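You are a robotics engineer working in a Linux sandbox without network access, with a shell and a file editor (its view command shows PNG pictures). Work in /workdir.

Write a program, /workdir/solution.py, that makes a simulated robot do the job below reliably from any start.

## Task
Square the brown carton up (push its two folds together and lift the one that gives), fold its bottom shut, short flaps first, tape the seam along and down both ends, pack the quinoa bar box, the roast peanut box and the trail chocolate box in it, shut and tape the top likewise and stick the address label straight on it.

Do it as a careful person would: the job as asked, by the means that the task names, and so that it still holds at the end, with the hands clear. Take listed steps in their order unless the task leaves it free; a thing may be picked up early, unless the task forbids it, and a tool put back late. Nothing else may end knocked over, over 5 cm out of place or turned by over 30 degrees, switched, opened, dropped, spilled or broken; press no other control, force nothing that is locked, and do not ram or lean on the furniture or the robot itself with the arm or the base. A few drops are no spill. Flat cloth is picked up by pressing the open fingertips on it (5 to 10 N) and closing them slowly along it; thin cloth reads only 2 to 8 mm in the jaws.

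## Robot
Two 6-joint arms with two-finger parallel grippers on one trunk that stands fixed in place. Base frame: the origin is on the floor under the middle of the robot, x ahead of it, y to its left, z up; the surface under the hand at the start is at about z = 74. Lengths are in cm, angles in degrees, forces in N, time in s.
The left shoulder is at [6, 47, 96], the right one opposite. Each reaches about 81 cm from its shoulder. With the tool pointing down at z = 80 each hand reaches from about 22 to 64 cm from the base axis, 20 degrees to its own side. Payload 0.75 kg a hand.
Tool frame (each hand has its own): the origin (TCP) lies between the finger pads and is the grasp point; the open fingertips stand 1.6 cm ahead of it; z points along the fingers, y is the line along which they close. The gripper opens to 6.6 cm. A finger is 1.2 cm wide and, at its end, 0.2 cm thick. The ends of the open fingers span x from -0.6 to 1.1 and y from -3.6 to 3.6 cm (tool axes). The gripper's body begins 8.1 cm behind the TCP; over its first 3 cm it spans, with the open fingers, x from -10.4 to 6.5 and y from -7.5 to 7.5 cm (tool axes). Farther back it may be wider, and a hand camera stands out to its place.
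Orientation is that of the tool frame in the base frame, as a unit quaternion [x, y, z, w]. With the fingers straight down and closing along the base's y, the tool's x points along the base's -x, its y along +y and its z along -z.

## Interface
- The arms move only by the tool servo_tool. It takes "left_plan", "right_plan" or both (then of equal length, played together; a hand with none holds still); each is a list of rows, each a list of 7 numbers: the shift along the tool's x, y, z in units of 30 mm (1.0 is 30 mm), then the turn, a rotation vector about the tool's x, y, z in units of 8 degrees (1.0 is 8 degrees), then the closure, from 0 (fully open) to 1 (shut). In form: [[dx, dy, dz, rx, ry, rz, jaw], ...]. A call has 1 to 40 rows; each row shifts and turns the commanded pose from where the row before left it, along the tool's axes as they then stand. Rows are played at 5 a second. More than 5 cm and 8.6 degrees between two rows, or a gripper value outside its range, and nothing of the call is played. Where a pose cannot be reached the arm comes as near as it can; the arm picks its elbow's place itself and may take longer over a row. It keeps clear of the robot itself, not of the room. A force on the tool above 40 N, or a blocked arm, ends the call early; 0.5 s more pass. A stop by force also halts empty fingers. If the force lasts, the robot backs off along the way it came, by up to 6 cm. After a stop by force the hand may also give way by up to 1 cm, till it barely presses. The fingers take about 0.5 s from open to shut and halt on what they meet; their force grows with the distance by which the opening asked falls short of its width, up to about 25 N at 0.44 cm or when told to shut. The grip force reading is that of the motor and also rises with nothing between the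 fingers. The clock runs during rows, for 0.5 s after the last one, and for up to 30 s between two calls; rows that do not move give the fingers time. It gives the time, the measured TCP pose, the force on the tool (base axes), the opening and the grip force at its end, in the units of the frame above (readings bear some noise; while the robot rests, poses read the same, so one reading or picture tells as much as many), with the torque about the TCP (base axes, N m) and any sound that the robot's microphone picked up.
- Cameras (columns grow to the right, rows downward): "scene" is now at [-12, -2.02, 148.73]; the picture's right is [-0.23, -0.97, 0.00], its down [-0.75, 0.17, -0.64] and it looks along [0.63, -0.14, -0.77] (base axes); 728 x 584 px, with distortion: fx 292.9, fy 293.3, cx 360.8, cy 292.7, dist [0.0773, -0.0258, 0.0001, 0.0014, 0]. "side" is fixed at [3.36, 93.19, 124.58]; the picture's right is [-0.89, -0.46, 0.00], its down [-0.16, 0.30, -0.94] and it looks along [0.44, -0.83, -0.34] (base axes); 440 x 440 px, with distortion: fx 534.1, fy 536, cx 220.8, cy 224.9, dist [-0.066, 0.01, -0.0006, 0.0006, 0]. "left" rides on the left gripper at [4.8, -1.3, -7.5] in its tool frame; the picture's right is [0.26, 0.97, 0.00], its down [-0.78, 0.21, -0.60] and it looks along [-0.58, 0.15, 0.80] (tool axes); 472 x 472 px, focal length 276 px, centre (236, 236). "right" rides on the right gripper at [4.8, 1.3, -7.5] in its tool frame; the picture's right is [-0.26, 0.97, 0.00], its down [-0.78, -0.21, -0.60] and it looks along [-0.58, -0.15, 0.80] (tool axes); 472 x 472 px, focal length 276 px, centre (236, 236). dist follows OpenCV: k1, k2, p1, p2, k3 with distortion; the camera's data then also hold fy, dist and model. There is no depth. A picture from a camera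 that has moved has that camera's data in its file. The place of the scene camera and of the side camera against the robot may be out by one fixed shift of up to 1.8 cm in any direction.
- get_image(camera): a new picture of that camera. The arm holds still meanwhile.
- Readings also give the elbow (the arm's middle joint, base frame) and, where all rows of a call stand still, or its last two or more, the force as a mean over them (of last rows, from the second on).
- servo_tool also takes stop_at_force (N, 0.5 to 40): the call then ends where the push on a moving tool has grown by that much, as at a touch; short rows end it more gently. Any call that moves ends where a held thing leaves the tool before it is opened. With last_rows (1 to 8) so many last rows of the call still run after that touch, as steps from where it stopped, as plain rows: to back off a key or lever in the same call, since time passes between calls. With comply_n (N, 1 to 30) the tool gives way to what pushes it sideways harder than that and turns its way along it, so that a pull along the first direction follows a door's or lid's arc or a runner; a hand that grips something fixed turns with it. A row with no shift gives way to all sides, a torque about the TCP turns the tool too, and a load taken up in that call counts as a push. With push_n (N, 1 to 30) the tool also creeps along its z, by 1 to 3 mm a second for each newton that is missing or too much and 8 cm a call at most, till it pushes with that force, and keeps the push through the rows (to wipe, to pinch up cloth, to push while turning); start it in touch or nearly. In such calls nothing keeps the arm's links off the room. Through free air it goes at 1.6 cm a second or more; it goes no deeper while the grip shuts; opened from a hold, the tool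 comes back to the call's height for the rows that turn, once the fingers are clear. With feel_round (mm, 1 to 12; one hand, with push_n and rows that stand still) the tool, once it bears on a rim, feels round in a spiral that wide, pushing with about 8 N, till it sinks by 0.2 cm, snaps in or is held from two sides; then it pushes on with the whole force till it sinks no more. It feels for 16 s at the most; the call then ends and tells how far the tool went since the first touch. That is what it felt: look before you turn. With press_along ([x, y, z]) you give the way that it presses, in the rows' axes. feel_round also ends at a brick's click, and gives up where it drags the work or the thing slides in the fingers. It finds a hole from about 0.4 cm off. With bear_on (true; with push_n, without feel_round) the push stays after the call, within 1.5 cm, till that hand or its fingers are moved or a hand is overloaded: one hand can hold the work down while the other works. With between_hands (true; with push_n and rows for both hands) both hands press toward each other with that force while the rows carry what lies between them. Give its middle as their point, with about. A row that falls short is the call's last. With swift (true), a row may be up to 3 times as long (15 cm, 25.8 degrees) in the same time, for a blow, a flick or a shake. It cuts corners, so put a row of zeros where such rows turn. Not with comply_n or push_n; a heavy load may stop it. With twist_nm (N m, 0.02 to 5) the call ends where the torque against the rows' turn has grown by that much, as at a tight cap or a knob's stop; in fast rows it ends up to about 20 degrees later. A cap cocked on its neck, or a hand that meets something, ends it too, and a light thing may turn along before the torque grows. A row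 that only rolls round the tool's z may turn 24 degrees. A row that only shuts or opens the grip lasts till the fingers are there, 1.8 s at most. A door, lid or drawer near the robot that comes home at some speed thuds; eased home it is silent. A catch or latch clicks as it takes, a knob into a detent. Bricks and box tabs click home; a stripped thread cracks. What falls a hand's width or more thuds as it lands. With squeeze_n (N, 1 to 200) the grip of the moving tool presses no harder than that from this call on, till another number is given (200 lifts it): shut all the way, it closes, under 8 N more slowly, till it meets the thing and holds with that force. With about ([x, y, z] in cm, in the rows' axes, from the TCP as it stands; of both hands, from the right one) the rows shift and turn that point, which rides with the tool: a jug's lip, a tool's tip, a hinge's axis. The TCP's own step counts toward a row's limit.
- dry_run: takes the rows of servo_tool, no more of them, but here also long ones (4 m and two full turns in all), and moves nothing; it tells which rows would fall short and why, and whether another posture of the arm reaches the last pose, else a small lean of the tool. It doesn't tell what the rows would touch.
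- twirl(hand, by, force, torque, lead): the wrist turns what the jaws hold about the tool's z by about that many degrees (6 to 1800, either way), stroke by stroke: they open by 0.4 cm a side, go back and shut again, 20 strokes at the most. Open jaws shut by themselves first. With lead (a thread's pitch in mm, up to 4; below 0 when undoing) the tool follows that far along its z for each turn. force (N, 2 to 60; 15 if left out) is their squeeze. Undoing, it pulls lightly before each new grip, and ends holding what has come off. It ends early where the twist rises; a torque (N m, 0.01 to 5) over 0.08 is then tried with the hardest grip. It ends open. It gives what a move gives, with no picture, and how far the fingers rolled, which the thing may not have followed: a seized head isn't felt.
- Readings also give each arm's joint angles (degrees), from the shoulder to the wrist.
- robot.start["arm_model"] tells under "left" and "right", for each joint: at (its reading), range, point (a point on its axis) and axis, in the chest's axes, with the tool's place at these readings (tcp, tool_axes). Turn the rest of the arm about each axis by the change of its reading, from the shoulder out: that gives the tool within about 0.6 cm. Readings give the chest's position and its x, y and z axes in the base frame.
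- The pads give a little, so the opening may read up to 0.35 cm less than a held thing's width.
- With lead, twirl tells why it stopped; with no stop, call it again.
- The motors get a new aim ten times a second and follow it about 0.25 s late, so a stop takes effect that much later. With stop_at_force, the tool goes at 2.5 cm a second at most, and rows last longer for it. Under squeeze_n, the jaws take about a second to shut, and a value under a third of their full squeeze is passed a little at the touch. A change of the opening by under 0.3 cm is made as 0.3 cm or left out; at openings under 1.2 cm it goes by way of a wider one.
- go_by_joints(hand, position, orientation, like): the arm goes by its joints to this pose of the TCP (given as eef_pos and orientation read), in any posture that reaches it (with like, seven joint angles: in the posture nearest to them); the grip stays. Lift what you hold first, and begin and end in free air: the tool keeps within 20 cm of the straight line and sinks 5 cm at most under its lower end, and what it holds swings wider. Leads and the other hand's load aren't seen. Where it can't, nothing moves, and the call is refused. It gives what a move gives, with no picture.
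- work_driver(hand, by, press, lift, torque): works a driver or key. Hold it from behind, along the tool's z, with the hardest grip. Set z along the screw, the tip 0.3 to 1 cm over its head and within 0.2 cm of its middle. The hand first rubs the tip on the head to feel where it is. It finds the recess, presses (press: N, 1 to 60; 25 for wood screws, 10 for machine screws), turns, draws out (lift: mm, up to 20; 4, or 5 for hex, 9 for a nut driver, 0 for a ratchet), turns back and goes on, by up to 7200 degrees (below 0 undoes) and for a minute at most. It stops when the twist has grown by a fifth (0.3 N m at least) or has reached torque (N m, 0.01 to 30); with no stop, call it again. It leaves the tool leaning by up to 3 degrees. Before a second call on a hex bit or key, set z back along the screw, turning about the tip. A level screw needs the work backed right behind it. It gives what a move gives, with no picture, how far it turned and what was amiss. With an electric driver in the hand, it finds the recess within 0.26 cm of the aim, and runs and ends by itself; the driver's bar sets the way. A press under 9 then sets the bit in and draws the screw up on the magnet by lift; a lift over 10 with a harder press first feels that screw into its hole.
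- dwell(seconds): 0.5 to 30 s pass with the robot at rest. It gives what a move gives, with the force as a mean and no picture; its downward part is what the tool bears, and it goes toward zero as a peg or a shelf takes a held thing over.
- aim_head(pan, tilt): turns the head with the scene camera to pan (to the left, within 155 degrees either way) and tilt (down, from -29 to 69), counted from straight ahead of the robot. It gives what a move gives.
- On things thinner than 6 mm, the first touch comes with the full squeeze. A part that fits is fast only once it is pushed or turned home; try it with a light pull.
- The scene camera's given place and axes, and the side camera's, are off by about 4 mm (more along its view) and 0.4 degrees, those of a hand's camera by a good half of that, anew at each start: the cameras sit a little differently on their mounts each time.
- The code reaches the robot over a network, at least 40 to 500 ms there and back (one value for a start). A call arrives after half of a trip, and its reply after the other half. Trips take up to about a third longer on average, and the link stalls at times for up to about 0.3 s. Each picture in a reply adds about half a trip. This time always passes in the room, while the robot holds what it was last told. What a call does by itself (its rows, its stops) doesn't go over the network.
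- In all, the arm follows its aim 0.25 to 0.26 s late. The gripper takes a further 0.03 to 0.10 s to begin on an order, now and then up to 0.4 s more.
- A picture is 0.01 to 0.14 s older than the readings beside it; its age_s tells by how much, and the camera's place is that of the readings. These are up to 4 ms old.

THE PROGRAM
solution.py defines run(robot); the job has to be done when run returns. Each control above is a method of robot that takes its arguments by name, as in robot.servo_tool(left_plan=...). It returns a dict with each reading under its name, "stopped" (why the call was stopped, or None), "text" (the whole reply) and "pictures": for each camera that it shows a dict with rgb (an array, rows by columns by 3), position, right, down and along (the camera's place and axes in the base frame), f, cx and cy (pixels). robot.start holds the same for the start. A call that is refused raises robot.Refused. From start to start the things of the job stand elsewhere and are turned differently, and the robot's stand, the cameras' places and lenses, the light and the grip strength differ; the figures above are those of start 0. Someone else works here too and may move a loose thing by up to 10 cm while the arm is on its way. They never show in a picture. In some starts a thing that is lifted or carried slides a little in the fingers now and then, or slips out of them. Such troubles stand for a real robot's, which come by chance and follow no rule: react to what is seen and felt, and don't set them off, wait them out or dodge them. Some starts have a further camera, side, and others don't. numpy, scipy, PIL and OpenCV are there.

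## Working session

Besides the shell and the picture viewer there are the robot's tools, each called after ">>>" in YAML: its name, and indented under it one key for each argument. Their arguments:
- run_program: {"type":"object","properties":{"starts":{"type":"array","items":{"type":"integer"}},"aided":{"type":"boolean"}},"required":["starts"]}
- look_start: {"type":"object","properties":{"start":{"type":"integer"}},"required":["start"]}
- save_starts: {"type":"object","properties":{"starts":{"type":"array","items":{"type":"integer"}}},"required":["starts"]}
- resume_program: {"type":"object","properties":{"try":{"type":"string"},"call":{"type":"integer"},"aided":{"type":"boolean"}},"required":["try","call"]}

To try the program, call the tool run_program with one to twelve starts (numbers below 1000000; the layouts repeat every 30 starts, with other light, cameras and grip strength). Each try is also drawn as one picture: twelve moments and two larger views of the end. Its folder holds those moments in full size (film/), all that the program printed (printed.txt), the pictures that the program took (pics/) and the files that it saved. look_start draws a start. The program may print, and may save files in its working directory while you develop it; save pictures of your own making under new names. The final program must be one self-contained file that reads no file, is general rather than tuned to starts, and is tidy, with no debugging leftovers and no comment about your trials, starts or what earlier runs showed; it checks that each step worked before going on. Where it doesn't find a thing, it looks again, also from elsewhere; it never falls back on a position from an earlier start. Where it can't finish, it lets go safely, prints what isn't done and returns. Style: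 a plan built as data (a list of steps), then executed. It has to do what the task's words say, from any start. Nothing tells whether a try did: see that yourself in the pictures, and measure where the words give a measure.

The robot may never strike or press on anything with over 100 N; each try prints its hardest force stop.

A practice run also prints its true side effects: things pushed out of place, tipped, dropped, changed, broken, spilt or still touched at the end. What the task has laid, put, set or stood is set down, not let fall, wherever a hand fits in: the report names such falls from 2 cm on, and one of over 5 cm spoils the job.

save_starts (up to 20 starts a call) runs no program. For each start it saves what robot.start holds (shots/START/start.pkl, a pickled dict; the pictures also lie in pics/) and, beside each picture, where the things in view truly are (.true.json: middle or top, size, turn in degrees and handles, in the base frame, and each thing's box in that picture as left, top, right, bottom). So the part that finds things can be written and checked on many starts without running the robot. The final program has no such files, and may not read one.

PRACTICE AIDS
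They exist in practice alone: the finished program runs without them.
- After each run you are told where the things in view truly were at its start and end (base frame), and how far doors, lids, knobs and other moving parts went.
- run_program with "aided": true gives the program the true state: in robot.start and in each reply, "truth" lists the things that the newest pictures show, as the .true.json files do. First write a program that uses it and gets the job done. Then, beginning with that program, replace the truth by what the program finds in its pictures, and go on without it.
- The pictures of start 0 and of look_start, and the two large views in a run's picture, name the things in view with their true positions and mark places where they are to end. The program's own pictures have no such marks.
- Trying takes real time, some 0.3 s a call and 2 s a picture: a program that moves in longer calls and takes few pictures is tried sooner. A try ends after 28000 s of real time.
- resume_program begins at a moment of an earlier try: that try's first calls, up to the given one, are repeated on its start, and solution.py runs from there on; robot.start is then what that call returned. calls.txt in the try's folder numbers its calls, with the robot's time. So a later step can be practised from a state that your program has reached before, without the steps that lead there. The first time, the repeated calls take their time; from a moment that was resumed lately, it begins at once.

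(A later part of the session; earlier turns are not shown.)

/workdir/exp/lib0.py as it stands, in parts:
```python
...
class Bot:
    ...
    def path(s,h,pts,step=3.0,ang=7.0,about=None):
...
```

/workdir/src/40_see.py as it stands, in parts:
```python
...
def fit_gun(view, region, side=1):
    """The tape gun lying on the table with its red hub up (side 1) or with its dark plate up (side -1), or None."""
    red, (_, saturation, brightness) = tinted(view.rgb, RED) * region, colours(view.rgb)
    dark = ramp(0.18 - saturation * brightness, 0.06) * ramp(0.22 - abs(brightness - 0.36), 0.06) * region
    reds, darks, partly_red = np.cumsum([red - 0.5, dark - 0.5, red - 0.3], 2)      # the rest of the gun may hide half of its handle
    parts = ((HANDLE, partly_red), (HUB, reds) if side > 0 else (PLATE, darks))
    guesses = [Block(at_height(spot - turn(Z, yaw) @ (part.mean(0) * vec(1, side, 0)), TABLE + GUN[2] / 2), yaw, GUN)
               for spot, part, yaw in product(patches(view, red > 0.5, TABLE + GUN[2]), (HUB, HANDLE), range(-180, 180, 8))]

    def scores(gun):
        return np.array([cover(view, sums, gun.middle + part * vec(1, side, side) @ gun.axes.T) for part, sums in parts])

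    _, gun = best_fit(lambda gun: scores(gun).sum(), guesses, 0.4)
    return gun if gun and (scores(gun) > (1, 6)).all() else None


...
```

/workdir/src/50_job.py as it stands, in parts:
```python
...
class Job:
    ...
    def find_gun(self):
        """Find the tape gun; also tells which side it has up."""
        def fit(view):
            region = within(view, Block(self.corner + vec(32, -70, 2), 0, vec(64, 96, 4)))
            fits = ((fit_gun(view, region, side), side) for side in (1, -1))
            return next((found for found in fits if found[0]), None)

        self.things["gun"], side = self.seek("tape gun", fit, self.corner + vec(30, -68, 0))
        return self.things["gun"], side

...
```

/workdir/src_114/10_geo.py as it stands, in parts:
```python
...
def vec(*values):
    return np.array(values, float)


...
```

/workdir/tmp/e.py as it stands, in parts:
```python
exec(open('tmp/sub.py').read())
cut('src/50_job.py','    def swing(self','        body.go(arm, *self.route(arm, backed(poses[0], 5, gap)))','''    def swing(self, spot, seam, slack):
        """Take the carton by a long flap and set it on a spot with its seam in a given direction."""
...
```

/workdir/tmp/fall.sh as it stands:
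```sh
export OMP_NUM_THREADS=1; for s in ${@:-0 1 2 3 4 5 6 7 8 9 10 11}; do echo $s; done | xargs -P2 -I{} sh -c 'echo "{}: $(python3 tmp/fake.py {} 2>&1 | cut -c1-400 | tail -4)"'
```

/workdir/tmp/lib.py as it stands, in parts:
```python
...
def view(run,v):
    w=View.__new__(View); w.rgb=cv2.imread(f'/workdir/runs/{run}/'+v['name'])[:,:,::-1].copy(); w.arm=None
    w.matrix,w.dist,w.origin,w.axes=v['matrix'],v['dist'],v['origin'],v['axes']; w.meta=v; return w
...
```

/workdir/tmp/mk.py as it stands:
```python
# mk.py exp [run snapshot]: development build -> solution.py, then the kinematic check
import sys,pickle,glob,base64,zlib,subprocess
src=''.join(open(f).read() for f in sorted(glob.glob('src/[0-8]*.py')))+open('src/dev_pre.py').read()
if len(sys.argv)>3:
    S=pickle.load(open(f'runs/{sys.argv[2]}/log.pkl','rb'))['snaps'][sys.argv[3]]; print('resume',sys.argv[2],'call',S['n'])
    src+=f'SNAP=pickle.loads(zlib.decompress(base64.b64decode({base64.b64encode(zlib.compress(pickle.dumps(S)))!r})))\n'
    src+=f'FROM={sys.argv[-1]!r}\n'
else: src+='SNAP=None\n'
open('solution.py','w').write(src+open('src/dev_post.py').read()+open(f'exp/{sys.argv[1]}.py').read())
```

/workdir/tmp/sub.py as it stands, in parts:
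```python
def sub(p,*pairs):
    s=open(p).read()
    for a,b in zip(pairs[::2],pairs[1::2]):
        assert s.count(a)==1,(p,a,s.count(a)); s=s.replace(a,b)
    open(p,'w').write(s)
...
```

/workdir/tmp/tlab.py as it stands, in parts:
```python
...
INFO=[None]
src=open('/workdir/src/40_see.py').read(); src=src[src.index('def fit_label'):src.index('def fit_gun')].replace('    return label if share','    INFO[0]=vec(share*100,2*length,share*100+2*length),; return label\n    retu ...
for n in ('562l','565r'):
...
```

View /workdir/tmp/a.png

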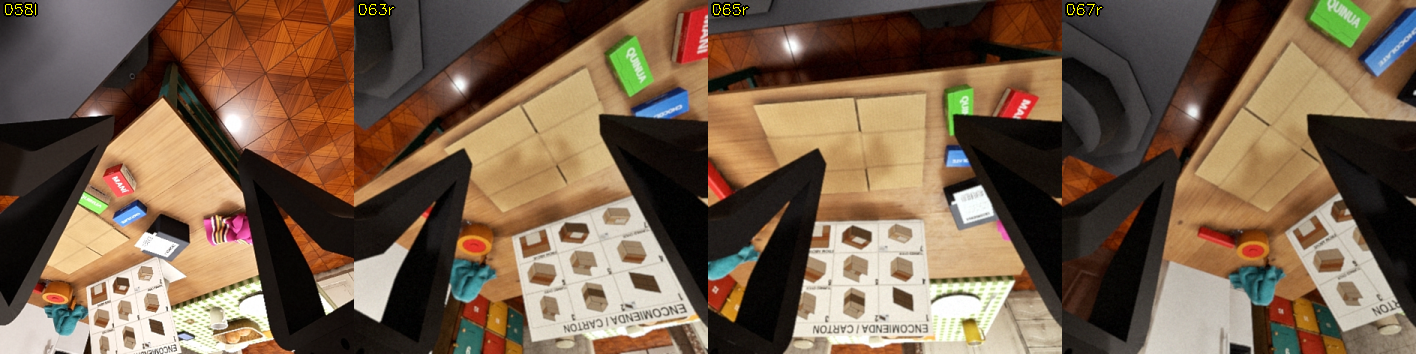

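```bash
cd /workdir && python3 - <<'E'
import sys; sys.path.insert(0,'tmp')
from sub import sub, cut
sub('src/40_see.py','(scores(gun) > (1, 6))','(scores(gun) > (2 if view.arm is None else 10, 6))')
sub('src/50_job.py','self.corner + vec(30, -68, 0)','self.corner + vec(30, -84, 0)')
E
sed -n 1,80p tmp/fake.py | cut -c1-220
```

```text
# kinematic stand-in: fake.py [start]
import sys,pickle,numpy as np,os,io,contextlib,json,glob
from scipy.spatial.transform import Rotation as Rot
G={'FAKE':True}; src=''.join(open(f).read() for f in sorted(glob.glob('src/[0-8]*.py')))+open('src/dev_pre.py').read()+'SNAP=None\n'+open('src/dev_post.py').read()+open('exp/all.py').read(); D='/tmp/fk'+sys.argv[1]+os.en
class F:
    class Refused(Exception): pass
    def __init__(s,r):
        s.start=dict(r); s.r=dict(r); s.c={}; s.d={}
        for i,h in enumerate(('left','right')):
            q=np.delete(r[h+'_joint angles'],2); s.d[h]=G['SNAP']['arms'][i]['drift'] if G['SNAP'] else np.zeros(6); s.c[h]=G['SNAP']['arms'][i]['aim'] if G['SNAP'] else G['forward'](h,q-G['sag'](q))
    def servo_tool(s,**k):
        for h in('left','right'):
            for row in k.get(h+'_plan',[]):
                p,R=s.c[h]; row=np.array(row)
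                if not k.get('swift') and(np.linalg.norm(row[:3])*3>5 or np.linalg.norm(row[3:6])*8>8.6): print('!! long row',row)
                s.c[h]=p+R@row[:3]*3,R@Rot.from_rotvec(np.radians(row[3:6]*8)).as_matrix(); q=G['inverse'](h,*s.c[h]); q=q+G['sag'](q)
                old=np.delete(s.r[h+'_joint angles'],2); q=np.clip(old,q-G['FRICTION'],q+G['FRICTION'])
                if abs(q-old).max()>30: print('!! jump',h,old.round(),q.round())
                s.r[h+'_joint angles']=list(np.insert(q,2,0)); s.r[h+'_opening']=6.6*(1-row[6])
        s.r['stopped']=None
        if k.get('squeeze_n')==12: s.r['left_opening']=4.8
        if k.get('squeeze_n')==200: s.r['right_opening']=2.2
        s.r['heard']='rip, snap' if np.random.rand()<float(os.environ.get('RIP',1)) else ''
        return dict(s.r)
    def get_image(s,camera): return dict(pictures={camera:dict(rgb=np.zeros((8,8,3),np.uint8),f=1,cx=1,cy=1,position=[0,0,0],right=[1,0,0],down=[0,1,0],along=[0,0,1])})
    def dwell(s,**k): return dict(s.r)
    aim_head=dwell
if G['SNAP']: r=dict(G['SNAP']['reading'],text='')
else:
    s=sys.argv[1]; r=pickle.load(open(f'/workdir/shots/{s}/start.pkl','rb')); r['text']=''; r['truth']=[t for f in glob.glob(f'/workdir/shots/{s}/pics/*.true.json') for t in json.load(open(f))['things']]
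if not G['SNAP'] and not any('gun' in t['name'] for t in r['truth']): r['truth'].append(dict(name='red tape gun',centre=[57,-66,76.9],yaw=0,size=[30.7,12.5,5.8],handles=[[48,-68,76.9]]))
if not G['SNAP'] and not any('brown carton'==t['name'] for t in r['truth']): r['truth']+=[dict(name='brown carton',centre=[48,-26,74.2],yaw=-88,tilt=0)]
T={t['name']:t for t in r['truth']}; G['T']=T; G['OFF']=np.array(eval(os.environ.get('OFF','0,0,0')))
exec("""
def _blk(t): return Block(vec(*t['centre']), t['yaw'], vec(*t['size']))
CORNER = vec(32.5 if T['quinoa bar box']['centre'][0] > 38 else 27, 35.5 if T['roast peanut box']['centre'][1] > 7 else 25.5, TABLE)
import os; SEED = os.environ.get('SEED'); RNG = np.random.default_rng(int(SEED or 0)); U = lambda a, b=None: RNG.uniform(*((-a, a) if b is None else (a, b))) * bool(SEED)
if SEED:
    CORNER = vec(*[(27, 25.5), (32.5, 25.5), (32.5, 35.5), (27, 31), (27.5, 20.3)][int(SEED) % 5], TABLE) + vec(U(0.7), U(0.7), 0)
    for k, (x0, x1, y0, y1, a0, a1) in {'brown carton': (12, 22, -58, -51, -106, -70), 'quinoa bar box': (8, 11, -36, -31, -40, 30), 'roast peanut box': (8, 11, -25, -22, -25, 30),
            'trail chocolate box': (19, 22, -32, -27, -110, -65), 'address label': (28, 33.5, -32, -26, -128, -70), 'red tape gun': (17, 31, -97, -86, -15, 18)}.items():
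        T[k] = dict(T[k], centre=at_height(CORNER + vec(U(x0, x1), U(y0, y1), 0), T[k]['centre'][2]), yaw=U(a0, a1))
def jitter(g, d, a, w=0): return g._replace(middle=g.middle + d * U(0, 1) ** 0.5 * heading(U(180)), axes=turn(Z, U(a)) @ g.axes, wall=89 + U(w) if w else g.wall)
W = {k: _blk(T[k]) for k in BOXES}; c = T['brown carton']; a = heading(c['yaw']); W['c'] = Carton(c['centre'] + 7.5 * a, np.column_stack([a, Z, np.cross(a, Z)]), 2); N = [0]
solve_errors = lambda v: (np.zeros((3, 12)), 999, 999); find_corner = lambda v: CORNER; within = lambda *a: np.ones((8, 8), bool)
fit_box = lambda v, n, r: W[n]; W['g'] = _blk(T['red tape gun']); fit_gun = lambda *a: W['g']; hook(Job, 'withdraw', lambda *a: 'lay_gun_ready' in [f.name for f in traceback.extract_stack()] and W.update(g=JOB.home)); co
fit_label = lambda *a: None if JOB.left.gap == 0 else Block(vec(*T['address label']['centre']), T['address label']['yaw'] + 90, LABEL)
fit_held_gun = lambda v, m, A: (m, A, 9); taped = lambda v, s, a: np.ones(len(s), bool)
def fit_carton(v, gs, *a):
    who = [f.name for f in traceback.extract_stack()]; g = W['c']
    if 'draw_flat' in who:
        N[0] += 1
        if N[0] > 1: a = heading(-90 + U(5.5)); g = Carton(JOB.flat_spot() + vec(U(1.6), U(1.6), 0) + 18.5 * a, np.column_stack([a, Z, np.cross(a, Z)]), 2)
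    elif 'square_up' in who: w = 25 if g.wall < 9 else 89 + U(5); g = jitter(g._replace(wall=w, middle=g.middle + g.axes[:, 0] * (7.5 * (cos(w) - cos(g.wall)) - 1.8)), 0.7, 1.5)
    elif not gs[-1].lying: g = gs[-1]
    if 'fold_long' in who and JOB.robot.step.split()[0] in ('12','24') and 'check_flaps' in who: g = g._replace(middle=g.middle + OFF)
    if 'check_turned' in who: g = jitter(gs[-1], 1.5, 5, 4)
    if 'swing' in who and JOB.hoped: g = jitter(g, 1.4, 3, 4)
    if 'check_flaps' in who: g = jitter(g, 2.5, 4) if JOB.robot.step.split()[0] in ('9','21') else jitter(g, 1.2, 3)
    W['c'] = g = g.resting(g.middle); return g, .5
hook(Job, 'slide_box', lambda r, s, n, goal: W.__setitem__(n, W[n]._replace(middle=goal)))
hook(Job, 'slide_box', None, lambda s, n, goal: ('pack' in s.robot.step or 'V' in os.environ) and print('SLIDE', n, s.things[n][:2], goal, s.things['carton'], s.things['feeder'][:2]))
def moved(r, s, pose): n = min(BOXES, key=lambda n: np.linalg.norm(W[n].middle - LAST[0].p)); W[n] = Block(at_height(pose.p, W[n].middle[2]), -90, W[n].size)
LAST = [0]; hook(Job, 'take_box', lambda r, *a: LAST.__setitem__(0, r)); hook(Job, 'set_down', moved)
Arm.lag = property(lambda s: np.zeros(3)); Arm.tip = property(lambda s: s.goal.p + s.goal.axes[:, 2] * TIP); Arm.stiffen = lambda *a: 0; WARN = {}
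def row(a, pose):
    pts = hand_points(pose); J = JOB
    for k, b in [('table', TABLETOP), ('platform', TRUNK)] + [(k, J.things[k]) for k in ('feeder',) if k in J.things] + [('board', Block(CORNER + vec(52, -62, 15), 0, vec(20, 46, 30)))]:
        d = b.distance(pts).min()
        if d < (-0.1 if k == 'table' else 1.0) and d < WARN.get((J.robot.step, a.side, k), 9): WARN[J.robot.step, a.side, k] = round(float(d), 1)
hook(Arm, 'row', None, row)
import os; MARG = {}
if 'PACK' in os.environ: SPOTS['packing'] = eval(os.environ['PACK'])
def marg(a, pose):
    k = JOB.robot.step.split()[0] + a.side[0]
    MARG[k] = min(MARG.get(k, 99), round(margin(a.side, *pose[:2])))
hook(Arm, 'row', None, marg); FIRST = []; hook(Trouble, '__init__', lambda *a: FIRST.append((JOB.carton.middle, round(JOB.carton.seam[1]), JOB.home[:2], JOB.things.get('trail chocolate box', '  ')[:2])))
""",G)
o=io.StringIO()
with contextlib.redirect_stdout(o): G['run'](F(r))
```

```bash
cd /workdir && sed -i "s/fit_label = lambda \*a: None if JOB.left.gap == 0 else/fit_label = lambda *a: None if 'label_stays' in [f.name for f in traceback.extract_stack()] else/" tmp/fake.py && sh tmp/fall.sh 0 73; python3 tmp/mk.py diag; rm -rf src_116; cp -r src src_116
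```

```text
73: end at call 531 26 stick_label 
0: end at call 527 26 stick_label 
```

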